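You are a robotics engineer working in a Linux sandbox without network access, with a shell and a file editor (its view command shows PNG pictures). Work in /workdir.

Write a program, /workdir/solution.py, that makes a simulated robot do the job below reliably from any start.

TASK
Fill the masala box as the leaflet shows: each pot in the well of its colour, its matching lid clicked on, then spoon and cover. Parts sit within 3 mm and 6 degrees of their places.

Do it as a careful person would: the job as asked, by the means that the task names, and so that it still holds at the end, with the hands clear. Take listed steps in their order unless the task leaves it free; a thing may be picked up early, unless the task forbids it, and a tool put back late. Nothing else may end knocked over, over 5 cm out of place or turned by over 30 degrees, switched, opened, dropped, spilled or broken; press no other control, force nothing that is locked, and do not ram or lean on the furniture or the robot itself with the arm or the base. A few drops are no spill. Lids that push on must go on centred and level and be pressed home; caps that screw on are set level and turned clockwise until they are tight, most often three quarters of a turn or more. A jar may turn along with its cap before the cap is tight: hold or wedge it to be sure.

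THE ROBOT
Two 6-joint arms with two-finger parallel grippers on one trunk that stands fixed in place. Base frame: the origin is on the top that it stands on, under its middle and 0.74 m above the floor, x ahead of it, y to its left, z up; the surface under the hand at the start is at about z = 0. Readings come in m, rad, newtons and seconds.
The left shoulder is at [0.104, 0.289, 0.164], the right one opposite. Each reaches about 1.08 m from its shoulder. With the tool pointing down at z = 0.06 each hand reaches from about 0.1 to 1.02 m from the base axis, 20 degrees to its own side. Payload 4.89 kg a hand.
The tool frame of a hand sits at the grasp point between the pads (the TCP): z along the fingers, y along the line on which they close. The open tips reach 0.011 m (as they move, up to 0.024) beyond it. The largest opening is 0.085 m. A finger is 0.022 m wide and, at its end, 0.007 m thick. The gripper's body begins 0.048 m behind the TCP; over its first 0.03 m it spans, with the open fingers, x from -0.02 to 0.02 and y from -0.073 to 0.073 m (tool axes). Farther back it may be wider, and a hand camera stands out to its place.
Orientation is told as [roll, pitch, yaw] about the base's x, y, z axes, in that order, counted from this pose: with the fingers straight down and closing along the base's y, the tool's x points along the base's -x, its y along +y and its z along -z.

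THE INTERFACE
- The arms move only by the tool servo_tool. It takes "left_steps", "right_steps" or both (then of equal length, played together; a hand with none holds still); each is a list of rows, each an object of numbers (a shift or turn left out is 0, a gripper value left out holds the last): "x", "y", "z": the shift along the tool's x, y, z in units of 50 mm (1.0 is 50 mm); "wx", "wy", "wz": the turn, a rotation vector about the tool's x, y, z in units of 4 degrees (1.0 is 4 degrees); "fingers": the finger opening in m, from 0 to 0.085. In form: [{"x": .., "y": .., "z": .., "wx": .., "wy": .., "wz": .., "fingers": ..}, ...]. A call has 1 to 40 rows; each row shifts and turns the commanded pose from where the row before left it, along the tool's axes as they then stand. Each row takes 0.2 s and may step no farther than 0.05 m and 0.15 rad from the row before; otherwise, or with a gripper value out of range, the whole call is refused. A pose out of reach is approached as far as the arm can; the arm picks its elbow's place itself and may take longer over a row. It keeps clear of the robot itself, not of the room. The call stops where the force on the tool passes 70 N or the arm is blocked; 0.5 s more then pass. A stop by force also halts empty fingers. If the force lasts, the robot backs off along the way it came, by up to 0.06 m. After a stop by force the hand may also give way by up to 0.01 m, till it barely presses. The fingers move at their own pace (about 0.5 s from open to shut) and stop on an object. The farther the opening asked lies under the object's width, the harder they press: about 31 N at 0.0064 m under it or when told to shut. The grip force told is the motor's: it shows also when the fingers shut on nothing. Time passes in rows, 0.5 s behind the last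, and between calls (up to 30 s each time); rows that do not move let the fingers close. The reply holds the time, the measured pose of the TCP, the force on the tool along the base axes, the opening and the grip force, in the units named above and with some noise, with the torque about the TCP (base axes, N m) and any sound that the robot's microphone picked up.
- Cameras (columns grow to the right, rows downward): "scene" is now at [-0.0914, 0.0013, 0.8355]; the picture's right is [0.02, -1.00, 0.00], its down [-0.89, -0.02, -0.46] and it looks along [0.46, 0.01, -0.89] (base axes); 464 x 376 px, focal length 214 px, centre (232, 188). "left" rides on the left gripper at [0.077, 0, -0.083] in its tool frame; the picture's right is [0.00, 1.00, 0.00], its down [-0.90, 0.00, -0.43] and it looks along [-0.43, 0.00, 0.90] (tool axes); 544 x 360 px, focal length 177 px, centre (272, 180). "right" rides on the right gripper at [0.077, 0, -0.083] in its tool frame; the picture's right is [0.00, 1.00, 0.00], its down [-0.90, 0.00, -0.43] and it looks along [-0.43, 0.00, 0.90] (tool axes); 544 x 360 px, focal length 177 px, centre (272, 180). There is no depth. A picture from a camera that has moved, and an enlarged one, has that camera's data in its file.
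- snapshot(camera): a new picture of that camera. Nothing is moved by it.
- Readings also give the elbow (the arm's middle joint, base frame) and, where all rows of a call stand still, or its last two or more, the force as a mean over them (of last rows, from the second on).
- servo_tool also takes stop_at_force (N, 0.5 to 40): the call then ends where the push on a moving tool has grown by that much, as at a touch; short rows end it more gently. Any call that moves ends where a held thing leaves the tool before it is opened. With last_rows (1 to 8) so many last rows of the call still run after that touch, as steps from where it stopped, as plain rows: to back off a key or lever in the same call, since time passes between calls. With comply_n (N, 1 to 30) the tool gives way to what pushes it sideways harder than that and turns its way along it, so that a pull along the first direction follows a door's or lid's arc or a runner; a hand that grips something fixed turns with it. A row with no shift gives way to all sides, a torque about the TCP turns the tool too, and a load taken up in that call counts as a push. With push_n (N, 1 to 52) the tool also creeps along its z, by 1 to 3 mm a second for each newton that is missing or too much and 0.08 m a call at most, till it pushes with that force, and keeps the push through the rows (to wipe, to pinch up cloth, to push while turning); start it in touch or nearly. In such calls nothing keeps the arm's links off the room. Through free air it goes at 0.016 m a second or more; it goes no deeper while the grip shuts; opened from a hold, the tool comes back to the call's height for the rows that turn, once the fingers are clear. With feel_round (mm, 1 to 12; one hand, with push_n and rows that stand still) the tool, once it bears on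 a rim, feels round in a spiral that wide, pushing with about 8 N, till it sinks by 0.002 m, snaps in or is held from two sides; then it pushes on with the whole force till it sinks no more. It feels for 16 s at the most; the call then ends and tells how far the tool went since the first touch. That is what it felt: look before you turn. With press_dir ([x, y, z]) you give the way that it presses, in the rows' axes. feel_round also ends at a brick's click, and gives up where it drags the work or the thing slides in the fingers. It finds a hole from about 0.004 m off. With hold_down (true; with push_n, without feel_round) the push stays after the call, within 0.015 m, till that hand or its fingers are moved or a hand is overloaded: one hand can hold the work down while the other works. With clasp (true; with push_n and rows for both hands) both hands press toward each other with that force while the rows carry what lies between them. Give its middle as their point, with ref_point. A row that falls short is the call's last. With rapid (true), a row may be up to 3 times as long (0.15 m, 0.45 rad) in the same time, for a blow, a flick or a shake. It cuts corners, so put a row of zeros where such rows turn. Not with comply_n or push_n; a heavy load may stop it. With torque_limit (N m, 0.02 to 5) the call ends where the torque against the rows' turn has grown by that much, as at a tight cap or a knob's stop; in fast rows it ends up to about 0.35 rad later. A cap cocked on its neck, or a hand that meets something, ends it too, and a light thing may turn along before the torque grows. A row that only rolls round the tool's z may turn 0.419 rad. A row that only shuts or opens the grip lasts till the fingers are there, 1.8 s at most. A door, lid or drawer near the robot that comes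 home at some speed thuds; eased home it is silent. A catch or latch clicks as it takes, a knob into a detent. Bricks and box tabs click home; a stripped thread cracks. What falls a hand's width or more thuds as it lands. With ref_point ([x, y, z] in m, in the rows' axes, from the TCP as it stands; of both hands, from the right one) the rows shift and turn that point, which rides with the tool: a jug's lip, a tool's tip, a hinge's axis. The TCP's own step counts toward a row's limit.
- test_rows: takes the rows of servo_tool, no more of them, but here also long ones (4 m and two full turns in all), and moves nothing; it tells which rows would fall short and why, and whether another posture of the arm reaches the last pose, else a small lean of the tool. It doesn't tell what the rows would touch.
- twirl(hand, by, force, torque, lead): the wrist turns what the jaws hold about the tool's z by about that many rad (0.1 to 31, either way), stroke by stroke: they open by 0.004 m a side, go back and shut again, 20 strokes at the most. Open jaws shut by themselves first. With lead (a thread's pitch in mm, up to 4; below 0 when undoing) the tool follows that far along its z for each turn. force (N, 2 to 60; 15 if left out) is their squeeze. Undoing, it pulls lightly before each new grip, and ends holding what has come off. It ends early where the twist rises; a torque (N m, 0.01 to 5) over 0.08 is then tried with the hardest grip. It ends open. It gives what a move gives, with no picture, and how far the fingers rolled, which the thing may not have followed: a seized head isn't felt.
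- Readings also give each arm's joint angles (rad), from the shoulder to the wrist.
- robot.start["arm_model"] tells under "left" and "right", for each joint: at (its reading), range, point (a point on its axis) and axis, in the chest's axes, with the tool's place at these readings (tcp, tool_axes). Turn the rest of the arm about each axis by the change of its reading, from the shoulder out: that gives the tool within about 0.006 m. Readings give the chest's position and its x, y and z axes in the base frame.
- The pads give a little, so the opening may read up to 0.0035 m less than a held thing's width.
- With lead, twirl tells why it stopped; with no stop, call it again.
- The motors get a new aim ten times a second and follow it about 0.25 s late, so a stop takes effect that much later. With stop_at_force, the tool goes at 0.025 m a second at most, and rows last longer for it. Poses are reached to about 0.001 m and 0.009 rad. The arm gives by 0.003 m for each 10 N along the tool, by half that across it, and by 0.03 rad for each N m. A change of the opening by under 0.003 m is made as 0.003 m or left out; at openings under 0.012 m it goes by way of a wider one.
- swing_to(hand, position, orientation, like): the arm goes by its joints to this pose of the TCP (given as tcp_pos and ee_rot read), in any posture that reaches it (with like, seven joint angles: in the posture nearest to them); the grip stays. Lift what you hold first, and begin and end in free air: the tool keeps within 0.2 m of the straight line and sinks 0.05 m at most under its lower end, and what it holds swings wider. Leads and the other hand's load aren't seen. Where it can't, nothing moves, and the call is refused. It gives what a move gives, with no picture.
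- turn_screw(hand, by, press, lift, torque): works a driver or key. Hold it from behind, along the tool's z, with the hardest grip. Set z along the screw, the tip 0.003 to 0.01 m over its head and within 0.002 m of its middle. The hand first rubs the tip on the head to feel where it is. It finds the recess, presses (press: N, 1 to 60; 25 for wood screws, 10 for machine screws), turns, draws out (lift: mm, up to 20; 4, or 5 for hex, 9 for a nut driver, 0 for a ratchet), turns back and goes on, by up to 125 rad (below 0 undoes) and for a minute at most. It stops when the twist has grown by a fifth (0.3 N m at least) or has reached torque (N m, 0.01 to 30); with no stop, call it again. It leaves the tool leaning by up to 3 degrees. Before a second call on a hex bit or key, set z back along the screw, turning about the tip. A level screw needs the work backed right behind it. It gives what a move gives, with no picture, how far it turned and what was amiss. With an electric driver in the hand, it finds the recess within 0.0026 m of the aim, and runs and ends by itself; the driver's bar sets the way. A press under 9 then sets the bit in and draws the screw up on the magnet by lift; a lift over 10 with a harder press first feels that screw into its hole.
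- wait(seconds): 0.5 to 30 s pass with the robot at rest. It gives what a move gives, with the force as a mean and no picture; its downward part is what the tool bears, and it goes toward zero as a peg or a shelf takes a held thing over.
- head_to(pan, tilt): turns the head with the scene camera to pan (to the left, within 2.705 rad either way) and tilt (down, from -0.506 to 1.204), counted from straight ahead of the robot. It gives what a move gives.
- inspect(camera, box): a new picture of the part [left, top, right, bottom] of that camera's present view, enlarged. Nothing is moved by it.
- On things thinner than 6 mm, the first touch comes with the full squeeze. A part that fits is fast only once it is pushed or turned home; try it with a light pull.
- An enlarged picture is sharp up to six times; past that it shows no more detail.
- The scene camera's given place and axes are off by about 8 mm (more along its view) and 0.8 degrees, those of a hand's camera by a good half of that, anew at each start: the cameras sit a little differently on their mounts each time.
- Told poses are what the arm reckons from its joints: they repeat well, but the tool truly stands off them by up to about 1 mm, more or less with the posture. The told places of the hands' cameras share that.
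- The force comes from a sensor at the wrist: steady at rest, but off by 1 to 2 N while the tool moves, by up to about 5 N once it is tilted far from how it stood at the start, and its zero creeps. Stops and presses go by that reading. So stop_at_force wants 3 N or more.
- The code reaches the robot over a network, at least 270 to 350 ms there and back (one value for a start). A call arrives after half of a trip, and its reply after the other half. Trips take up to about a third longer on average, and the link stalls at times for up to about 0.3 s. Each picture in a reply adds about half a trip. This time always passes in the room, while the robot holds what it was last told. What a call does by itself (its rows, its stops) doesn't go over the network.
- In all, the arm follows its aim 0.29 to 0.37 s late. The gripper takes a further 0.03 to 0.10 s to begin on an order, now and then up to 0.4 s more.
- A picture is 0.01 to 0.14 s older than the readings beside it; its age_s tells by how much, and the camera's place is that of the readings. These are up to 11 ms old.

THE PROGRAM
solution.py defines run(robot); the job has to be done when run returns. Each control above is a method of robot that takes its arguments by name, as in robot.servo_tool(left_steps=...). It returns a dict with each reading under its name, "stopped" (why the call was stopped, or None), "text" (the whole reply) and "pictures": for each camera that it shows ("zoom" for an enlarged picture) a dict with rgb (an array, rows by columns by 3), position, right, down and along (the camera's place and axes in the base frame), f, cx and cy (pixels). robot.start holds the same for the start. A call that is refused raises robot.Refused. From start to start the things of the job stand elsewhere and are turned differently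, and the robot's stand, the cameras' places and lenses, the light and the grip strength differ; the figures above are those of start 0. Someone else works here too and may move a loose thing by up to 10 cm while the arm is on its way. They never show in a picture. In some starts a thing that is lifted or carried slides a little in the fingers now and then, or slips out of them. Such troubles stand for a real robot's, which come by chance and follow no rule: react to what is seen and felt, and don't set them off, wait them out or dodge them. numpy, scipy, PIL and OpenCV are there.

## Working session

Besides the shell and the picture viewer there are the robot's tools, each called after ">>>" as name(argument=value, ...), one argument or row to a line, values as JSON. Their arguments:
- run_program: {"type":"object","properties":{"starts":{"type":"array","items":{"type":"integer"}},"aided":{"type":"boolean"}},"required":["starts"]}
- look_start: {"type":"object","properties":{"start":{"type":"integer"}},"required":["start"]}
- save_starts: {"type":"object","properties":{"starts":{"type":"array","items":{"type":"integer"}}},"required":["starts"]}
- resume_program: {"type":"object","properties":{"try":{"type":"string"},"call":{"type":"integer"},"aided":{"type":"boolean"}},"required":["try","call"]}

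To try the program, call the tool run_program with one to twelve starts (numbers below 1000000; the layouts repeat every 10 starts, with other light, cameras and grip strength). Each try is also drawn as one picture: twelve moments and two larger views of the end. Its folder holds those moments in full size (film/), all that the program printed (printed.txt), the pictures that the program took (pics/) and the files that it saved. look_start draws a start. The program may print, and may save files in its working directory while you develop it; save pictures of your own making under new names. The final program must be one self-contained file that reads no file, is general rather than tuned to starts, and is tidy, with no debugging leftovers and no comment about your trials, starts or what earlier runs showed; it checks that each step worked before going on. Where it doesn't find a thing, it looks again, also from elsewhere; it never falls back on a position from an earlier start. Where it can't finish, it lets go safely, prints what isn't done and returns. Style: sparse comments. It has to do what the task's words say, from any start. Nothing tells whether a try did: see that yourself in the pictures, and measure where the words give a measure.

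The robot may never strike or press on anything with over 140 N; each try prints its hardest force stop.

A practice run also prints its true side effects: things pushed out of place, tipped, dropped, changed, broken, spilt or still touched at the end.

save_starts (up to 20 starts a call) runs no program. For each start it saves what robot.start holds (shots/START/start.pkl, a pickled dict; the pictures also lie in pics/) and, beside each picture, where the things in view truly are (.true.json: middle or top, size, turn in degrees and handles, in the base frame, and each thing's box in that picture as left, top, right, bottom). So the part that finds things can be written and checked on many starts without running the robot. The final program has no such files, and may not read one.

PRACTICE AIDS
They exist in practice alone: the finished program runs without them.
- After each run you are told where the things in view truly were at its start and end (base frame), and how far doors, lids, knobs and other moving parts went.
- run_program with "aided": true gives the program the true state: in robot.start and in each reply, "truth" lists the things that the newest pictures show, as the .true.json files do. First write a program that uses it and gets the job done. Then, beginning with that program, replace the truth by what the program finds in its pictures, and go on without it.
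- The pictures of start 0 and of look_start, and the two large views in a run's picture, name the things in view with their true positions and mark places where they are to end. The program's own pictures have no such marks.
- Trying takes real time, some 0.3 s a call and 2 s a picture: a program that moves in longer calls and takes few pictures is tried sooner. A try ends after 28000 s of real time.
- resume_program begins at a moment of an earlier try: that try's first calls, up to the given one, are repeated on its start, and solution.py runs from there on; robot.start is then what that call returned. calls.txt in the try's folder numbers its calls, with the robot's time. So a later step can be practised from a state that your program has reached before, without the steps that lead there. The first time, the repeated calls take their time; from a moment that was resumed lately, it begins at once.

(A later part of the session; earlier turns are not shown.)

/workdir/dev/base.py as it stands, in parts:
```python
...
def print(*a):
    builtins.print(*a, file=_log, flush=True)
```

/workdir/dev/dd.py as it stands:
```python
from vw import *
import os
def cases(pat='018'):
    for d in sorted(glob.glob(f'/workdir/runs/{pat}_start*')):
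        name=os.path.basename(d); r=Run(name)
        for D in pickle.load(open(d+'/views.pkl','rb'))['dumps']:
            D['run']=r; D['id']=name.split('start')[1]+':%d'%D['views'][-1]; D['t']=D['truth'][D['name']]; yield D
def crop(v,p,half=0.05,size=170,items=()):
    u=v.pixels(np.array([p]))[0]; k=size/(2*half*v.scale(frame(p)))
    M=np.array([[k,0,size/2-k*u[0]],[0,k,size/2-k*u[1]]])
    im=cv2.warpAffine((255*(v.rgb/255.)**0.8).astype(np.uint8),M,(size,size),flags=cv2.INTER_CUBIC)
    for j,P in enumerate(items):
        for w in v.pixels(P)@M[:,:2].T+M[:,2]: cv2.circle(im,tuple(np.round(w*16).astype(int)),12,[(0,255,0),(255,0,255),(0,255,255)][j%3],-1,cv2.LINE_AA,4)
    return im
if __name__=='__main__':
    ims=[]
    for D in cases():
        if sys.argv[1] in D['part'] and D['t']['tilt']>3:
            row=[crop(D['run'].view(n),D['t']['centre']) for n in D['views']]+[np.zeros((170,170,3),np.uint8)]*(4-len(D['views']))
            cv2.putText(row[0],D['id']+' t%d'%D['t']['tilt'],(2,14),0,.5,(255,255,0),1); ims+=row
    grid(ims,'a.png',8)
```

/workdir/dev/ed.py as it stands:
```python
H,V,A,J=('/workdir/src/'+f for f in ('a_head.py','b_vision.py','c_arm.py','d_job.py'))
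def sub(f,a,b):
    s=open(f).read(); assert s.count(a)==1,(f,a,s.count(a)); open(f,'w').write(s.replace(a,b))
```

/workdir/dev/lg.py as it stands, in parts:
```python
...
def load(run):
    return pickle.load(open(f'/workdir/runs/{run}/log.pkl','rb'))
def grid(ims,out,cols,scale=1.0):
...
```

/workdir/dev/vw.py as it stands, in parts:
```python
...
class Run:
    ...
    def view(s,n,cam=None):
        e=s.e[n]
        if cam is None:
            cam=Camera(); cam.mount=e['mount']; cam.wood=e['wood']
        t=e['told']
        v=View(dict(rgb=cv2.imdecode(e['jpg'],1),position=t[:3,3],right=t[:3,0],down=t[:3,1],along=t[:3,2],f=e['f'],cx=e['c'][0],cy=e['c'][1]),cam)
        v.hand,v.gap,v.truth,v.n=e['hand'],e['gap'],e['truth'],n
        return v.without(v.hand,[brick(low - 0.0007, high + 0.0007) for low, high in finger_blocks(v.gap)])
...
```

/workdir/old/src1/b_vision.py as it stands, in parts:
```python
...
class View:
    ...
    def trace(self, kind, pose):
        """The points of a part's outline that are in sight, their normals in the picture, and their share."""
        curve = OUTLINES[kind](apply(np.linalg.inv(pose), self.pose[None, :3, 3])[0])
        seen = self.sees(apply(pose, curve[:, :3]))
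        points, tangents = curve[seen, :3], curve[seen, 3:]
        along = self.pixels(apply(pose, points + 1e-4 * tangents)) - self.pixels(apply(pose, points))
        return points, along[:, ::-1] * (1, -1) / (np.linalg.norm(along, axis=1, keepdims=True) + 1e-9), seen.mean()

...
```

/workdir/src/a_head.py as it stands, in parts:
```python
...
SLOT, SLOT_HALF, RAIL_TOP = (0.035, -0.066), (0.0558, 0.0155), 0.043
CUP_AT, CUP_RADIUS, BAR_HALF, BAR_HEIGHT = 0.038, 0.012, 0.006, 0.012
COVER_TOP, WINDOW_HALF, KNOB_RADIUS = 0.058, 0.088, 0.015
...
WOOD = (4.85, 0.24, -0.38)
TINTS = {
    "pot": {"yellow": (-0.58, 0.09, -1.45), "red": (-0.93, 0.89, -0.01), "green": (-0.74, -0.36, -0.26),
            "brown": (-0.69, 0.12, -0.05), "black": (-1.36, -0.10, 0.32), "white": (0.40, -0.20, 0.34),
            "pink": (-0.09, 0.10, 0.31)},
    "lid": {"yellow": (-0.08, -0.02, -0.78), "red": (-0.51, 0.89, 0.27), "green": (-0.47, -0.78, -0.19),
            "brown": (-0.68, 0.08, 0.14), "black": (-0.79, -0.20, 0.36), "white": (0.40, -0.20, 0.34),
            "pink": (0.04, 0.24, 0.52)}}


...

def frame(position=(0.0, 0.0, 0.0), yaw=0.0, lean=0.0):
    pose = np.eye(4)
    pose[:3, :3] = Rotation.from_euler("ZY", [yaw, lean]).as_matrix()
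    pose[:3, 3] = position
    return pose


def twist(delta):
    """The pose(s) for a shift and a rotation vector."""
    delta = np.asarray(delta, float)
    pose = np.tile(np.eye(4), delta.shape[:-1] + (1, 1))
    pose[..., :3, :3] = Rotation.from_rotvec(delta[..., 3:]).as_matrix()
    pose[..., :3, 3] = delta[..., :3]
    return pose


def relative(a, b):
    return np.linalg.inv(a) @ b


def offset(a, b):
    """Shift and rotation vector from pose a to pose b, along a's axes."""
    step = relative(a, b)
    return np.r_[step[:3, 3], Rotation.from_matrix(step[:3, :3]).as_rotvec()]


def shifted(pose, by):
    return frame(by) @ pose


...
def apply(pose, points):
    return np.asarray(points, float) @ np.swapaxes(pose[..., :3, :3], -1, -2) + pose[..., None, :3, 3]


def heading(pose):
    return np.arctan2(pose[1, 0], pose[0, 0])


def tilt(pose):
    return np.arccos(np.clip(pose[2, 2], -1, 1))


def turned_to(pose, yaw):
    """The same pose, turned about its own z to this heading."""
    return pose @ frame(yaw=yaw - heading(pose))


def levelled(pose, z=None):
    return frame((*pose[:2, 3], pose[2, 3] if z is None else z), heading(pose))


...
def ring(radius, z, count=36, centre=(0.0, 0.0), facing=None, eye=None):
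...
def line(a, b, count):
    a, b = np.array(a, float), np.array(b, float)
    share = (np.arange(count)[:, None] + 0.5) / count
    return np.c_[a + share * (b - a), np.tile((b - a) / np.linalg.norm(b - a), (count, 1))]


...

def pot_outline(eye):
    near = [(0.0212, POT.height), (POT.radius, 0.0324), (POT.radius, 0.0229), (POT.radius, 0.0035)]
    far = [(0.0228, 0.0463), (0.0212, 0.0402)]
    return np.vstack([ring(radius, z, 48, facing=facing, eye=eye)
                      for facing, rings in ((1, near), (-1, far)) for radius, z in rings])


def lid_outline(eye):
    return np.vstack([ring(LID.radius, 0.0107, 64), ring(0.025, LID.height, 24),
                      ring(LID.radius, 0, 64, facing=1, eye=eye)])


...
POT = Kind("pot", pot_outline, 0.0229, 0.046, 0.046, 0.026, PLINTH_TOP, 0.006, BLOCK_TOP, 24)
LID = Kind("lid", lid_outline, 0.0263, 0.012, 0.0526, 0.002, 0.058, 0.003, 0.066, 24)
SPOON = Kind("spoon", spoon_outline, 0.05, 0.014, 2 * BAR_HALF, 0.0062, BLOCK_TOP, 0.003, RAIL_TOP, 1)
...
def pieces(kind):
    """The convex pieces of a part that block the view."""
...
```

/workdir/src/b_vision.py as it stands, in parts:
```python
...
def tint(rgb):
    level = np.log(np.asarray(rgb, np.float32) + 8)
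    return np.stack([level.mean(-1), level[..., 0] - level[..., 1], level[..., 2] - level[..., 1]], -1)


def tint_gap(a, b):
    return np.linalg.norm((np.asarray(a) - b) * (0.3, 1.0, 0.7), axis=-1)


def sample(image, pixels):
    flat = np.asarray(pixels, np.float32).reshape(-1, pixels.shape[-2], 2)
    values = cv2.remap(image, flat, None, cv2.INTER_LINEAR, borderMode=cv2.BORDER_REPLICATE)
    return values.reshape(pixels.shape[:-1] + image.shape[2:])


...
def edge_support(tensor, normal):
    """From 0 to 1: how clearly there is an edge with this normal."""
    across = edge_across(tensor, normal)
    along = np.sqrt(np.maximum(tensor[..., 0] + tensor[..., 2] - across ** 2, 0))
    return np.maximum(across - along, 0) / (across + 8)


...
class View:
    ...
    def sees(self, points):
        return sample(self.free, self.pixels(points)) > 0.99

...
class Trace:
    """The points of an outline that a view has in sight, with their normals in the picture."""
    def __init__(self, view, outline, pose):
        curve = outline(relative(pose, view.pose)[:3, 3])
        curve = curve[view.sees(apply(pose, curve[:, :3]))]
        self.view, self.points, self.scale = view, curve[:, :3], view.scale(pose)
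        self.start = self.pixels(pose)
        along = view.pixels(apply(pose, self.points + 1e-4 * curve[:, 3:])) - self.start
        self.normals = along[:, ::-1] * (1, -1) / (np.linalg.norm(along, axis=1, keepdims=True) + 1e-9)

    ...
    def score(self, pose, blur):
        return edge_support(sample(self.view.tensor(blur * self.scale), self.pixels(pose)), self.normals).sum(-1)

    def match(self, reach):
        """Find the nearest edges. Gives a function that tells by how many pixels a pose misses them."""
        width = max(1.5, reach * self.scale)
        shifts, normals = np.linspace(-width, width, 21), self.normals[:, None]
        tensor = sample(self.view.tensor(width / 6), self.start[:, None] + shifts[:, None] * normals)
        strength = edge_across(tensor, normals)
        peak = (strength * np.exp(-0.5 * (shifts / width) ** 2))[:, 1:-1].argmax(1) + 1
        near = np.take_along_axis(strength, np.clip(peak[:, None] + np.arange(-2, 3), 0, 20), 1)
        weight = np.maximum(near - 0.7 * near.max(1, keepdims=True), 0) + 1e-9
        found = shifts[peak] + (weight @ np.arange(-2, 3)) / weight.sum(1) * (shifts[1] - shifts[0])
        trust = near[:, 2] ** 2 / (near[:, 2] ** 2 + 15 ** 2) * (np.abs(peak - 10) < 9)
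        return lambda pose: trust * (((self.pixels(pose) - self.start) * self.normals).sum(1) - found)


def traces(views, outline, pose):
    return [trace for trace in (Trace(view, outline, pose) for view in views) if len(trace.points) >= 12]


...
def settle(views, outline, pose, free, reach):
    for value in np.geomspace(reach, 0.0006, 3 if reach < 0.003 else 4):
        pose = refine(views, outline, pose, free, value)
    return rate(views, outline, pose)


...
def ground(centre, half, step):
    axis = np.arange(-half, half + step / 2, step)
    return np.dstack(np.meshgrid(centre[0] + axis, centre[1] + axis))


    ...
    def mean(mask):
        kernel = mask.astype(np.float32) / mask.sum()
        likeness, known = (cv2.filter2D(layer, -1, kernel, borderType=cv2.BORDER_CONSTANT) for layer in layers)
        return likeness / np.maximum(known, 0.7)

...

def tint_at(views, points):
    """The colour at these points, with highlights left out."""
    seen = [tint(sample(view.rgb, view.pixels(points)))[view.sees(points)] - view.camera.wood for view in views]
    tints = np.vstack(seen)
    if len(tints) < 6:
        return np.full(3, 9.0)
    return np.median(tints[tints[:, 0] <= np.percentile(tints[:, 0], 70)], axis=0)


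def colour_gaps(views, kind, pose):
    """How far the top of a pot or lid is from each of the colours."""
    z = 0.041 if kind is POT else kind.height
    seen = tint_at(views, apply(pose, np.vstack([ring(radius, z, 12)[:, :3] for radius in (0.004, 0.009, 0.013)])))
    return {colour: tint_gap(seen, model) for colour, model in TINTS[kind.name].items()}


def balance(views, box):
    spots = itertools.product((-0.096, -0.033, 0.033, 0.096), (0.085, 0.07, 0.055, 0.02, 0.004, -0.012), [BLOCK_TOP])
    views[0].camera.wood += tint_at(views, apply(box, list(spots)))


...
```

View /workdir/v/a.png

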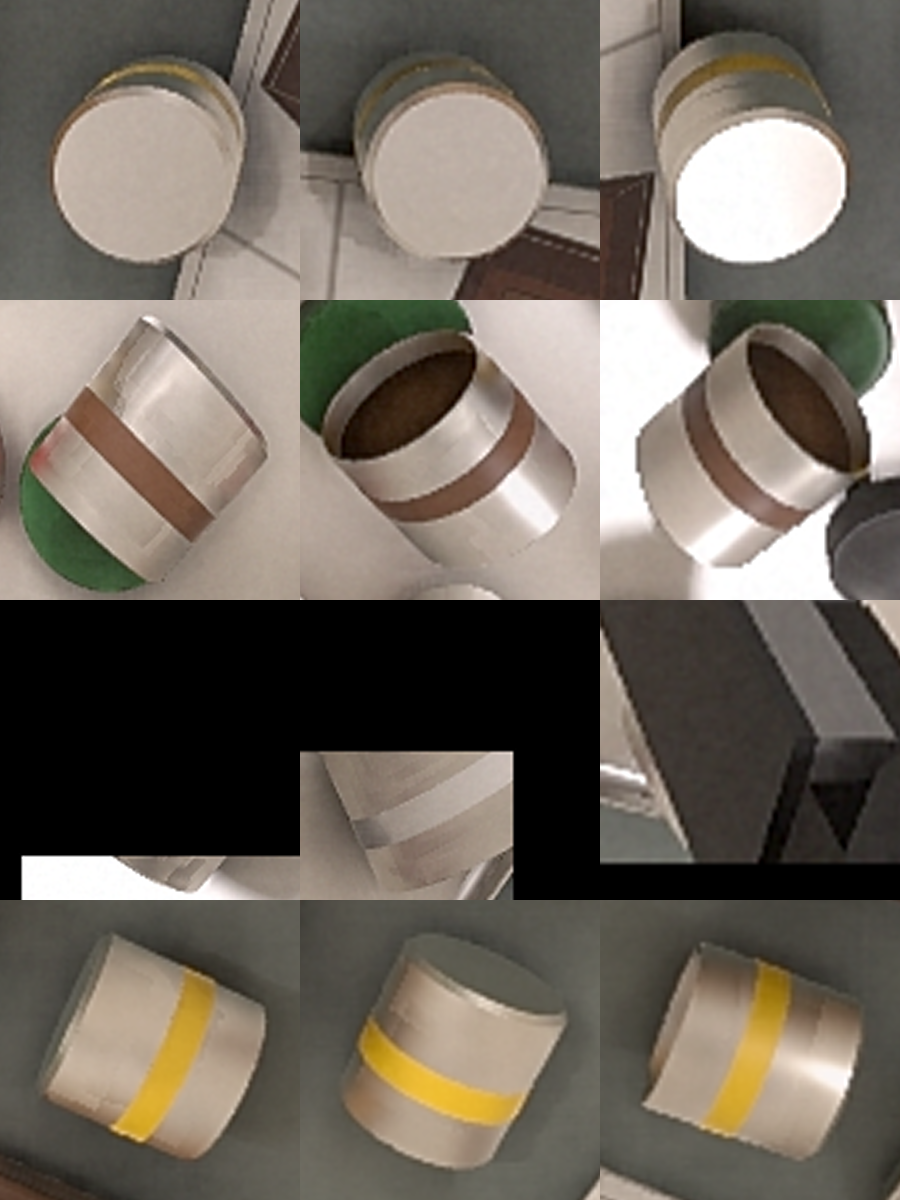

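```bash
cd /workdir/dev; cat > e1.py <<'E'
from ed import *
sub(H,'''def frame(position=(0.0, 0.0, 0.0), yaw=0.0, lean=0.0):
    pose = np.eye(4)
    pose[:3, :3] = Rotation.from_euler("ZY", [yaw, lean]).as_matrix()
    pose[:3, 3] = position
    return pose


def twist(delta):''','''def twist(delta):''')
sub(H,'''def relative(a, b):''','''def frame(position=(0.0, 0.0, 0.0), yaw=0.0, lean=0.0, roll=0.0):
    return twist((*position, 0, 0, yaw)) @ twist((0, 0, 0, roll, lean, 0))


def relative(a, b):''')
sub(H,'''    return np.arctan2(pose[1, 0], pose[0, 0])
''','''    return np.arctan2(pose[1, 0] - pose[0, 1], pose[0, 0] + pose[1, 1])


def leaning(pose):
    """The lean and roll that `frame` takes."""
    return offset(levelled(pose), pose)[[4, 3]]
''')
sub(H,'''def turned_to(pose, yaw):
    """The same pose, turned about its own z to this heading."""
    return pose @ frame(yaw=yaw - heading(pose))


''','')
sub(H,'''def pot_outline(eye):
    near = [(0.0212, POT.height), (POT.radius, 0.0324), (POT.radius, 0.0229), (POT.radius, 0.0035)]
    far = [(0.0228, 0.0463), (0.0212, 0.0402)]
    return np.vstack([ring(radius, z, 48, facing=facing, eye=eye)
                      for facing, rings in ((1, near), (-1, far)) for radius, z in rings])


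def lid_outline(eye):
    return np.vstack([ring(LID.radius, 0.0107, 64), ring(0.025, LID.height, 24),
                      ring(LID.radius, 0, 64, facing=1, eye=eye)])
''','''def flanks(kind, eye):
    """The two lines in which the wall of a pot or lid ends, if it is seen from the side."""
    distance = np.hypot(*eye[:2])
    if distance < 1.2 * abs(eye[2]) + kind.radius:
        return []
    angles = np.arctan2(eye[1], eye[0]) + np.arccos(kind.radius / distance) * np.array([-1, 1])
    return [line((x, y, 0.002), (x, y, kind.height - 0.001), round(kind.height / 0.003))
            for x, y in kind.radius * np.c_[np.cos(angles), np.sin(angles)]]


def pot_outline(eye):
    if eye[2] > POT.height + 0.015:
        near, far = [(0.0212, POT.height), (POT.radius, 0.0035)], [(0.0228, 0.0463), (0.0212, 0.0402)]
    else:
        near, far = [(POT.radius, POT.height), (0.021, 0)], [(0.0215, 0.0005)] * int(eye[2] < -0.015)
    near += [(POT.radius, z) for z in BAND]
    return np.vstack([ring(radius, z, 48, facing=facing, eye=eye)
                      for facing, rings in ((1, near), (-1, far)) for radius, z in rings] + flanks(POT, eye))


def lid_outline(eye):
    if eye[2] > LID.height + 0.01:
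        rings = [(LID.radius, 0.0107, 64, None), (0.025, LID.height, 24, None), (LID.radius, 0, 64, 1)]
    elif eye[2] < -0.01:
        rings = [(LID.radius, 0, 64, None), (0.0235, 0, 40, None), (0.0235, 0.01, 48, -1), (LID.radius, 0.011, 64, 1)]
    else:
        rings = [(LID.radius, z, 64, 1) for z in (0, LID.height)]
    return np.vstack([ring(radius, z, count, facing=facing, eye=eye) for radius, z, count, facing in rings]
                     + flanks(LID, eye))
''')
sub(H,'''CUP_AT, CUP_RADIUS,''','''BAND = 0.0229, 0.0324
CUP_AT, CUP_RADIUS,''')
sub(V,'''def tint_at(views, points):''','''def attitudes(kind):
    """The ways in which a part may lie, each with its middle over the origin and its lowest point at z = 0."""
    if kind is SPOON:
        turns = [frame(yaw=yaw, lean=lean) @ frame(roll=roll) for yaw in np.arange(32) * np.pi / 16
                 for lean in (-0.4, 0, 0.4) for roll in (0, np.pi)]
    else:
        turns = [frame(yaw=yaw, lean=lean) for lean in np.arange(9) * np.pi / 8
                 for yaw in np.linspace(0, 2 * np.pi, max(1, round(16 * np.sin(lean))), endpoint=False)]
    body = np.vstack(pieces(kind))
    return [shifted(turn, -np.r_[turn[:2, 2] * kind.height / 2, apply(turn, body)[:, 2].min() + 0.001]) for turn in turns]


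def scan(views, kind, centre, half, step=0.004):
    """Rough poses of a part that may lie in any way: the best few in each patch of the table, best first."""
    across = step * np.arange(-5.5, 6)
    shifts = np.array(list(itertools.product(across, across, np.arange(0, 0.07, 1.5 * step))))
    results, ways = [], attitudes(kind)
    for spot in ground(centre, half, 12 * step).reshape(-1, 2):
        found = []
        for pose in frame((*spot, 0)) @ ways:
            scores = sum((trace.sweep(shifts, step / 2) for trace in traces(views, kind.outline, pose)), 0 * shifts[:, 0])
            found.append((scores.max(), shifted(pose, shifts[scores.argmax()])))
        results += sorted(found, key=lambda item: -item[0])[:12]
    return sorted(results, key=lambda item: -item[0])


def tint_at(views, points):''')
sub(V,'''    def match(self, reach):''','''    def sweep(self, shifts, blur):
        """The rough evidence for the outline when it is moved by each of these shifts."""
        moves = self.view.pixels(self.middle + shifts) - self.view.pixels(self.middle)
        pixels = self.start[::3].astype(np.float32) + moves[:, None].astype(np.float32)
        tensor = sample(self.view.tensor(blur * self.scale), pixels)
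        return (edge_support(tensor, self.normals[::3].astype(np.float32)) - 0.3).sum(1)

    def match(self, reach):''')
sub(V,'''        self.start = self.pixels(pose)
''','''        self.start, self.middle = self.pixels(pose), pose[:3, 3]
''')
E
python3 e1.py; cat > t2.py <<'E'
from dd import *
import multiprocessing as mp
KIND={'pot':POT,'lid':LID,'spoon':SPOON}
def mid(kind,pose): return apply(pose,[(0,0,kind.height/2)])[0]
C=list(cases())
def one(i):
    D=C[i]; kind=KIND[D['part'].split()[-1]]; t=D['t']
    views=[D['run'].view(n) for n in D['views']]
    t0=time.time(); R=scan(views,kind,D['centre'],0.144); dt=time.time()-t0
    ok=[k for k,(s,p) in enumerate(R) if np.linalg.norm(mid(kind,p)-t['centre'])<0.009 and abs(np.degrees(tilt(p))-t['tilt'])<20]
    print(D['id'],D['part'],t['tilt'],'%.0fs'%dt,'ranks',ok[:4],'score %.1f best %.1f'%(R[ok[0]][0] if ok else -9,R[0][0]),flush=True)
    return D['id'],R
if __name__=='__main__':
    cv2.setNumThreads(1)
    with mp.Pool(2) as P: out=dict(P.map(one,[int(a) for a in sys.argv[1:]] or range(len(C)),1))
    pickle.dump(out,open('scan.pkl','wb'))
E
OMP_NUM_THREADS=1 OPENBLAS_NUM_THREADS=1 python3 t2.py 0 3 4 7 14 20
```

```text
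0:66 yellow pot 161 34s ranks [5, 32, 33, 39] score 36.1 best 48.3
0:168 brown pot 89 35s ranks [1, 20] score 38.8 best 40.3
11:186 yellow lid 78 45s ranks [116, 123, 126, 175] score 28.5 best 74.8
0:192 black pot 118 48s ranks [10, 93] score 31.9 best 50.5
2:411 white lid 30 45s ranks [84, 97, 113] score 33.5 best 77.5
3:257 white pot 90 48s ranks [118] score 15.0 best 51.4
```

```bash
cd /workdir/dev; (OMP_NUM_THREADS=1 OPENBLAS_NUM_THREADS=1 python3 t2.py > t2.log 2>&1 &); sleep 5; cat > e2.py <<'E'
from ed import *
sub(V,'''def tint_at(views, points):
    """The colour at these points, with highlights left out."""
    seen = [tint(sample(view.rgb, view.pixels(points)))[view.sees(points)] - view.camera.wood for view in views]
    tints = np.vstack(seen)
''','''def tint_at(views, spots, pose):
    """The colour at spots that are given like an outline, with highlights left out."""
    tints = np.zeros((0, 3))
    for view in views:
        points = apply(pose, spots(relative(pose, view.pose)[:3, 3])[:, :3])
        if len(points):
            seen = tint(sample(view.rgb, view.pixels(points)))[view.sees(points)]
            tints = np.vstack([tints, seen - view.camera.wood])
''')
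sub(V,'''    """How far the top of a pot or lid is from each of the colours."""
    z = 0.041 if kind is POT else kind.height
    seen = tint_at(views, apply(pose, np.vstack([ring(radius, z, 12)[:, :3] for radius in (0.004, 0.009, 0.013)])))
    return {colour: tint_gap(seen, model) for colour, model in TINTS[kind.name].items()}
''','''    """How far a lid, the spice in a pot or the band of a fallen pot is from each of the colours."""
    spice = kind is POT and tilt(pose) < 0.7

    def spots(eye):
        if kind is POT and not spice:
            return ring(POT.radius, np.mean(BAND), 48, facing=1, eye=eye)
        return np.vstack([ring(radius, 0.041 if spice else kind.height, 12) for radius in (0.004, 0.009, 0.013)])

    seen = tint_at(views, spots, pose)
    return {colour: tint_gap(seen, model) for colour, model in (SPICES if spice else PAINTS).items()}
''')
sub(V,'''    views[0].camera.wood += tint_at(views, apply(box, list(spots)))''','''    points = np.array(list(spots))
    views[0].camera.wood += tint_at(views, lambda eye: points, box)''')
sub(H,'''TINTS = {
    "pot": {"yellow": (-0.58, 0.09, -1.45), "red": (-0.93, 0.89, -0.01), "green": (-0.74, -0.36, -0.26),
            "brown": (-0.69, 0.12, -0.05), "black": (-1.36, -0.10, 0.32), "white": (0.40, -0.20, 0.34),
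            "pink": (-0.09, 0.10, 0.31)},
    "lid": {"yellow": (-0.08, -0.02, -0.78), "red": (-0.51, 0.89, 0.27), "green": (-0.47, -0.78, -0.19),
            "brown": (-0.68, 0.08, 0.14), "black": (-0.79, -0.20, 0.36), "white": (0.40, -0.20, 0.34),
            "pink": (0.04, 0.24, 0.52)}}
''','''SPICES = {"yellow": (-0.58, 0.09, -1.45), "red": (-0.93, 0.89, -0.01), "green": (-0.74, -0.36, -0.26),
          "brown": (-0.69, 0.12, -0.05), "black": (-1.36, -0.10, 0.32), "white": (0.40, -0.20, 0.34),
          "pink": (-0.09, 0.10, 0.31)}
PAINTS = {"yellow": (-0.08, -0.02, -0.78), "red": (-0.51, 0.89, 0.27), "green": (-0.47, -0.78, -0.19),
          "brown": (-0.68, 0.08, 0.14), "black": (-0.79, -0.20, 0.36), "white": (0.40, -0.20, 0.34),
          "pink": (0.04, 0.24, 0.52)}
''')
E
python3 e2.py; cat wrap.py
```

```text
# ---- dev only ----
import pickle as _pickle, traceback as _tb, builtins as _bi, time as _time
_log = open("dev.txt", "w"); _views = []; _state = dict(n=0, t=0.0, truth={}); _fits = []; _dumps = []
def log(*a):
    _bi.print(f"[{_state['n']} {_state['t']:.0f}s]", *a, file=_log, flush=True)
def mm(v): return "(" + ",".join("%.1f" % (x * 1e3) for x in np.ravel(v)) + ")"
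def ps(p): return "None" if p is None else mm(p[:3, 3]) + "y%.1f t%.1f" % (np.degrees(heading(p)), np.degrees(tilt(p)))
class Spy:
    def __init__(s, robot):
        s._r = robot; s.start = robot.start; s.Refused = robot.Refused; s._see(robot.start)
        if "left" not in robot.start.get("pictures", {}) or "scene" not in robot.start["pictures"]:
            s.start = {**robot.start, **robot.wait(seconds=0.5)}
            s.start["pictures"] = {c: robot.snapshot(camera=c)["pictures"][c] for c in ("scene", "left", "right")}; _state["n"] += 4
    def _see(s, r):
        _state["t"] = r.get("time_s", _state["t"])
        for t in r.get("truth", []) or []: _state["truth"][t["name"]] = t
    def __getattr__(s, name):
        def call(**k):
            r = getattr(s._r, name)(**k); _state["n"] += 1; s._see(r)
            if name == "servo_tool":
                side = "left" if "left_steps" in k else "right"
                opts = " ".join(f"{a}={np.round(b, 2)}" for a, b in k.items() if not a.endswith("_steps"))
                extra = {a[:40]: str(b)[:90] for a, b in r.items() if a not in s.start and a != "truth" and "joints allow" not in a and "mean force" not in a and not a.startswith("stopped in")}
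                log("   mv", side[0], len(k[side + "_steps"]), opts, mm(r[side + "_tcp_pos"]), "%.2f %.2f %.2f" % tuple(r[side + "_ee_rot"]), "F", r[side + "_wrist_force"], "gap", r[side + "_finger_gap"], r[side + "_grasp_force"], ("STOP " + r["stopped"].split(": ", 1)[-1][:90].replace("the force on the tool changed by as much as was asked; the commanded pose now lies on the ", "touch")) if r["stopped"] else "", extra or "")
            elif name == "test_rows" and "fall short" in r["text"]:
                log("   test", r["text"][:160].replace("\n", " "))
            return r
        return call
_look = Arm.look
def _spy_look(self, *a, **k):
    view = _look(self, *a, **k)
    view.n = _state["n"]
    _views.append(dict(n=view.n, side=self.side, jpg=cv2.imencode(".png", view.rgb)[1], told=view.told.copy(), f=view.focus, c=view.centre + 0.5, hand=self.pose.copy(), gap=self.gap, mount=self.camera.mount.copy(), wood=self.camera.wood.copy(), truth=dict(_state["truth"])))
    return view
Arm.look = _spy_look
_fit = fit
def fit(views, outline, pose, *a, **k):
    out = _fit(views, outline, pose, *a, **k)
    n = [getattr(v, "n", -1) for v in views]; seen = traces(views, outline, out[0])
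    _fits.append(dict(n=n[0] if len(n) == 1 else tuple(n), kind=outline.__name__, guess=pose.copy(), pose=out[0].copy(), q=out[1], args=a, kw=k, points=seen[0].points if seen else np.zeros((0, 3)), free=np.packbits(views[0].free > 0.5)))
    log("    fit" if len(n) > 1 else "  fit", n[0] if len(n) == 1 else len(n), outline.__name__[:-8], ps(out[0]), "q%.2f" % out[1], "n%d" % sum(len(t.points) for t in seen), "moved", mm((out[0] - pose)[:3, 3]))
    return out
_track = track
def track(views, outline, pose, *a, **k):
    out = _track(views, outline, pose, *a, **k)
    log("  track", getattr(views[0], "n", -1), outline.__name__[:-8], ps(out[0]), "q%.2f" % out[1], "moved", mm((out[0] - pose)[:3, 3]))
    return out
def _setback(self, *a):
    Exception.__init__(self, *a); log("SETBACK", *a)
Setback.__init__ = _setback
_jobs = []
def _hook(name, after=None):
    old = getattr(Job, name)
    def new(self, *a, **k):
        if not _jobs: _jobs.append(self)
        if after is None: log("==", name, *[x for x in a if isinstance(x, (Part, int))])
        t = _time.process_time(); out = old(self, *a, **k)
        if after: after(self, out, _time.process_time() - t, *a)
        return out
    setattr(Job, name, new)
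for _n in ("attend", "click", "adjust", "survey", "audit", "put_back"): _hook(_n)
_hook("adjust", lambda j, o, t, n, arm: log(" calib %.0fs" % t, arm.side, mm(offset(np.eye(4), arm.camera.mount)), ps(j.box), np.round(arm.camera.wood, 2)))
_hook("take_stock", lambda j, o, t, v: log(" stock %.0fs" % t, "tray", ps(j.tray), "; ".join(f"{p} {mm(p.pose[:3, 3]) if p.pose is not None else None}" for p in j.small if p.seated is None)))
_hook("choose", lambda j, o, t, arm, part, ways: log(" chose %.0fs" % t, ps(o), "room", mm(clearance(o, (part.opening, part.kind.width), j.obstacles(part))), "r", mm(np.linalg.norm(arm.wrist(o)))))
def _truth(part):
    N = dict(zip(WELLS, ("turmeric", "chilli", "fenugreek", "cumin", "mustard", "salt", "rock salt")))
    t = _state["truth"].get({"pot": N.get(part.colour, "") + " pot", "lid": part.colour + " spice lid", "spoon": "wooden spice spoon", "cover": "masala box cover"}[part.kind.name])
    return "" if t is None else "true %s y%.0f t%.0f" % (mm([*t["centre"][:2], t["foot_top_z"][0]]), t["yaw"], t["tilt"])
_wu = Job.weigh_up
def _weigh(self, arm, part, view):
    old = part.held; _wu(self, arm, part, view); d = offset(old, part.held)
    log(" SLID" if np.linalg.norm(d[:3]) > 0.002 or np.linalg.norm(d[3:]) > 0.05 else " held", part, mm(d), _truth(part))
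Job.weigh_up = _weigh
_lw = Job.lower
def _lower(self, arm, part, seat):
    log(" over", part, mm(offset(seat, arm.pose @ part.held)[:2])); _lw(self, arm, part, seat); log(" down", part, mm(offset(seat, arm.pose @ part.held)))
Job.lower = _lower
_hook("examine", lambda j, o, t, arm, part: log(" SEATED", part, mm((part.seated - part.seat)[:3, 3]), "y%.1f" % np.degrees(heading(part.seated)), _truth(part)))
_LIMIT = 1500
_att = Job.attend
def _attend(self, arm, part):
    if _state["t"] > _LIMIT or part.setbacks > 4: raise Setback("dev limit")
    return _att(self, arm, part)
Job.attend = _attend
_run = run
def run(robot):
    try:
        _run(Spy(robot))
    except Exception:
        log(_tb.format_exc()); _bi.print("CRASH", _tb.format_exc()[-500:])
    finally:
        _pickle.dump(dict(views=_views, fits=_fits, dumps=_dumps), open("views.pkl", "wb"))
```

```bash
cd /workdir/dev; sleep 540; wc -l t2.log
```

```text
40 t2.log
```

```bash
cd /workdir/dev; sleep 150; cut -d' ' -f1-4,6- t2.log | sed 's/ranks //; s/score //; s/, /,/g' | paste - - ; cat > t3.py <<'E'
from dd import *
from t2 import KIND,mid,C
S=pickle.load(open('scan.pkl','rb'))
rows=[]
for D in C:
    kind=KIND[D['part'].split()[-1]]; t=D['t']
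    if kind is SPOON: continue
    col=D['part'].split()[0]
    views=[D['run'].view(n) for n in D['views']]; R=S[D['id']]
    G=np.array([colour_gaps(views,kind,p)[col] for s,p in R]); sc=np.array([s for s,p in R])
    ok=np.array([np.linalg.norm(mid(kind,p)-t['centre'])<0.009 and abs(np.degrees(tilt(p))-t['tilt'])<25 for s,p in R])
    out=[]
    for sig in (0.2,0.3,0.45):
        m=sc*np.exp(-0.5*(G/sig)**2); o=np.argsort(-m); r=np.flatnonzero(ok[o]); out.append(int(r[0]) if len(r) else -1)
    rows.append('%s %s g%.2f %s'%(D['id'],D['part'][:-3]+D['part'][-3],G[ok][0] if ok.any() else 9,out))
for i in range(0,len(rows),3): print(' | '.join(rows[i:i+3]))
E
python3 t3.py
```

```text
0:66 yellow pot 161 [5,32,33,39] 36.1 best 48.3	0:90 red pot 85 [160,213,349] 16.6 best 50.3
0:111 green pot 0 [2] 36.5 best 42.5	0:168 brown pot 89 [1,20] 38.8 best 40.3
0:192 black pot 118 [10,93] 31.9 best 50.5	0:216 white pot 90 [] -9.0 best 37.9
0:237 pink pot 180 [57] 15.8 best 40.9	11:186 yellow lid 78 [116,123,126,175] 28.5 best 74.8
11:210 red lid 0 [6,31] 74.6 best 88.7	2:184 yellow lid 25 [45,55,78,102] 51.0 best 76.5
2:208 red lid 180 [0] 79.7 best 79.7	2:232 green lid 0 [11] 64.2 best 81.8
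2:320 brown lid 0 [4] 63.7 best 76.9	2:387 black lid 161 [19,26,34,57] 64.0 best 78.4
2:411 white lid 30 [84,97,113] 33.5 best 77.5	3:69 yellow pot 90 [4,18,130] 42.7 best 52.9
3:93 red pot 0 [2,50] 54.1 best 69.2	3:149 green pot 0 [4] 41.3 best 50.3
3:209 brown pot 90 [171,213] 10.3 best 49.6	3:233 black pot 90 [13,58,99,122] 27.7 best 53.3
3:257 white pot 90 [118] 15.0 best 51.4	3:281 pink pot 0 [0] 54.4 best 54.4
5:186 yellow lid 164 [37,67,68,75] 56.4 best 84.5	5:210 red lid 180 [0] 84.4 best 84.4
5:231 green lid 10 [41,60,72,79] 41.5 best 63.5	5:255 brown lid 59 [216,231] 19.0 best 77.0
5:279 black lid 0 [6] 63.8 best 75.5	5:345 white lid 45 [105,108] 30.1 best 72.4
5:369 pink lid 0 [] -9.0 best 70.8	7:210 yellow lid 14 [18,25,30,34] 65.5 best 80.9
5:435 spoon 32 58s [3,8,95,212] 29.9 best 32.8	7:234 red lid 14 [12,33,51,53] 61.2 best 75.1
7:261 green lid 154 [24,41,53,64] 44.6 best 60.3	7:285 brown lid 25 [46,63,87,101] 49.7 best 86.0
7:309 black lid 18 [53,153,171] 46.7 best 70.4	7:375 pink lid 0 [] -9.0 best 78.1
7:442 spoon 0 60s [1,2,8,11] 45.6 best 46.3	8:69 yellow pot 0 [2,45] 51.6 best 61.0
8:153 green pot 66 [60,239] 25.2 best 48.7	8:129 red pot 90 [119,207,241,292] 14.5 best 62.0
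8:177 brown pot 0 [] -9.0 best 50.7	8:201 black pot 90 [3,109,125] 30.5 best 49.8
9:66 yellow pot 0 [0] 47.8 best 47.8	8:225 white pot 84 [89] 20.3 best 43.1
9:182 green pot 180 [7,60] 36.9 best 49.3	9:125 red pot 0 [2] 59.1 best 62.0
9:206 brown pot 90 [165,201,227,281] 17.0 best 63.8	9:230 black pot 29 [0,1,5,12] 55.6 best 55.6
9:278 pink pot 90 [115,291,322,328] 12.9 best 46.7	9:254 white pot 90 [74,214] 24.6 best 58.9
0:66 yellow p g0.77 [94, 63, 15] | 0:90 red p g0.17 [0, 0, 1] | 0:111 green p g0.03 [0, 0, 0]
0:168 brown p g0.05 [0, 0, 0] | 0:192 black p g0.12 [0, 0, 2] | 0:216 white p g9.00 [-1, -1, -1]
0:237 pink p g0.42 [94, 81, 65] | 11:186 yellow l g0.32 [0, 0, 15] | 11:210 red l g0.06 [3, 2, 2]
2:184 yellow l g0.19 [3, 5, 5] | 2:208 red l g0.07 [0, 0, 0] | 2:232 green l g0.10 [1, 1, 1]
2:320 brown l g0.13 [1, 1, 1] | 2:387 black l g0.06 [0, 1, 4] | 2:411 white l g0.03 [24, 24, 26]
3:69 yellow p g0.08 [0, 0, 0] | 3:93 red p g0.07 [0, 0, 0] | 3:149 green p g0.05 [0, 0, 0]
3:209 brown p g0.17 [105, 120, 128] | 3:233 black p g0.04 [0, 0, 4] | 3:257 white p g0.02 [2, 7, 45]
3:281 pink p g0.02 [0, 0, 0] | 5:186 yellow l g0.10 [0, 0, 0] | 5:210 red l g0.11 [0, 0, 0]
5:231 green l g0.05 [3, 3, 3] | 5:255 brown l g0.06 [52, 75, 107] | 5:279 black l g0.03 [1, 1, 1]
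5:345 white l g0.03 [14, 14, 18] | 5:369 pink l g9.00 [-1, -1, -1] | 7:210 yellow l g0.04 [4, 4, 4]
7:234 red l g0.13 [5, 5, 3] | 7:261 green l g0.20 [0, 0, 0] | 7:285 brown l g0.11 [6, 8, 9]
7:309 black l g0.07 [4, 8, 10] | 7:375 pink l g9.00 [-1, -1, -1] | 8:69 yellow p g0.05 [0, 0, 0]
8:129 red p g0.06 [1, 1, 2] | 8:153 green p g0.11 [1, 2, 7] | 8:177 brown p g0.03 [2, 3, 4]
8:201 black p g0.09 [0, 0, 0] | 8:225 white p g0.10 [2, 2, 13] | 9:66 yellow p g0.11 [0, 0, 0]
9:125 red p g0.11 [0, 0, 0] | 9:182 green p g0.36 [7, 7, 7] | 9:206 brown p g0.03 [72, 100, 117]
9:230 black p g0.05 [0, 0, 0] | 9:254 white p g0.07 [2, 3, 9] | 9:278 pink p g0.01 [4, 11, 52]
```

```bash
cd /workdir/dev; cat > t4.py <<'E'
from dd import *
from t2 import KIND,mid,C
import multiprocessing as mp
def one(i):
    D=C[i]; kind=KIND[D['part'].split()[-1]]; t=D['t']
    views=[D['run'].view(n) for n in D['views']]
    c=[]
    for az in np.arange(48)*np.pi/24:
        if kind is SPOON: ps_=[frame(yaw=az,lean=s*np.radians(t['tilt'])) for s in (1,-1)]
        else: ps_=[frame(yaw=az,lean=np.radians(t['tilt']))]
        for p in ps_:
            p=shifted(p,t['centre']-mid(kind,p)); c.append((sum(tr.score(p,0.001) for tr in traces(views,kind.outline,p)),p))
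    p=max(c,key=lambda x:x[0])[1]
    f=settle(views,kind.outline,p,[0,1,2,3,4]+[5]*(kind is SPOON),0.002)
    seen=traces(views,kind.outline,f.pose); n=max(1,sum(len(tr.points) for tr in seen))
    return D['id'],(f,'%s %s t%d/%d e%.1f q%.2f n%d b %s'%(D['id'],D['part'][:2]+D['part'][-3],t['tilt'],np.degrees(tilt(f.pose)),1e3*np.linalg.norm(mid(kind,f.pose)-t['centre']),f.support,n,' '.join('%.0f'%(100*sum(tr.score(f.pose,b) for tr in seen)/n) for b in (0.001,0.002))))
if __name__=='__main__':
    cv2.setNumThreads(1)
    with mp.Pool(2) as P: out=dict(P.map(one,range(len(C)),1))
    pickle.dump({k:v[0].pose for k,v in out.items()},open('true.pkl','wb'))
    rows=[v[1] for k,v in out.items() if ' t0/' not in v[1]]
    for i in range(0,len(rows),3): print(' | '.join(rows[i:i+3]))
    ims=[]
    for D in C:
        if D['id'] in ('3:209','9:278','0:237','5:255','9:206','2:411'):
            kind=KIND[D['part'].split()[-1]]; p=out[D['id']][0].pose
            for n in D['views'][:3]:
                v=D['run'].view(n); ims.append(crop(v,D['t']['centre'],0.042,220,[apply(p,Trace(v,kind.outline,p).points)]))
    grid(ims,'a.png',6)
E
OMP_NUM_THREADS=1 python3 t4.py
```

```text
0:66 yep t161/161 e1.5 q0.70 n295 b 72 73 | 0:90 rep t85/85 e1.7 q0.59 n505 b 60 55 | 0:168 brp t89/89 e1.3 q0.68 n420 b 68 63
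0:192 blp t118/118 e0.8 q0.62 n502 b 61 53 | 0:216 whp t90/91 e1.9 q0.20 n103 b 26 29 | 0:237 pip t180/179 e1.3 q0.60 n262 b 60 50
11:186 yel t78/77 e0.8 q0.58 n581 b 59 56 | 2:184 yel t25/25 e1.7 q0.69 n437 b 70 66 | 2:208 rel t180/179 e1.6 q0.74 n628 b 75 72
2:387 bll t161/160 e1.7 q0.63 n613 b 65 63 | 2:411 whl t30/29 e1.5 q0.73 n399 b 76 76 | 3:69 yep t90/89 e1.4 q0.60 n621 b 62 60
3:209 brp t90/89 e0.5 q0.57 n378 b 58 53 | 3:233 blp t90/89 e1.1 q0.52 n568 b 53 50 | 3:257 whp t90/90 e1.0 q0.50 n518 b 49 43
5:186 yel t164/165 e1.1 q0.62 n622 b 63 60 | 5:210 rel t180/179 e1.1 q0.72 n628 b 73 71 | 5:231 grl t10/7 e1.5 q0.67 n317 b 69 70
5:255 brl t59/57 e1.0 q0.50 n532 b 51 50 | 5:345 whl t45/42 e0.9 q0.68 n473 b 69 67 | 5:435 spo t32/29 e1.5 q0.70 n408 b 70 62
7:210 yel t14/14 e0.9 q0.74 n428 b 75 77 | 7:234 rel t14/14 e1.2 q0.72 n445 b 74 75 | 7:261 grl t154/155 e0.9 q0.57 n468 b 59 58
7:285 brl t25/23 e0.7 q0.61 n432 b 62 59 | 7:309 bll t18/18 e0.9 q0.64 n441 b 65 61 | 8:129 rep t90/89 e0.6 q0.56 n572 b 55 46
8:153 grp t66/64 e0.8 q0.57 n566 b 58 56 | 8:201 blp t90/90 e0.2 q0.59 n490 b 59 53 | 8:225 whp t84/84 e1.1 q0.56 n541 b 55 48
9:182 grp t180/178 e1.4 q0.70 n310 b 72 73 | 9:206 brp t90/90 e1.4 q0.60 n494 b 59 52 | 9:230 blp t29/29 e2.0 q0.74 n550 b 75 74
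9:254 whp t90/89 e1.3 q0.58 n528 b 58 54 | 9:278 pip t90/89 e1.5 q0.47 n530 b 47 45
```

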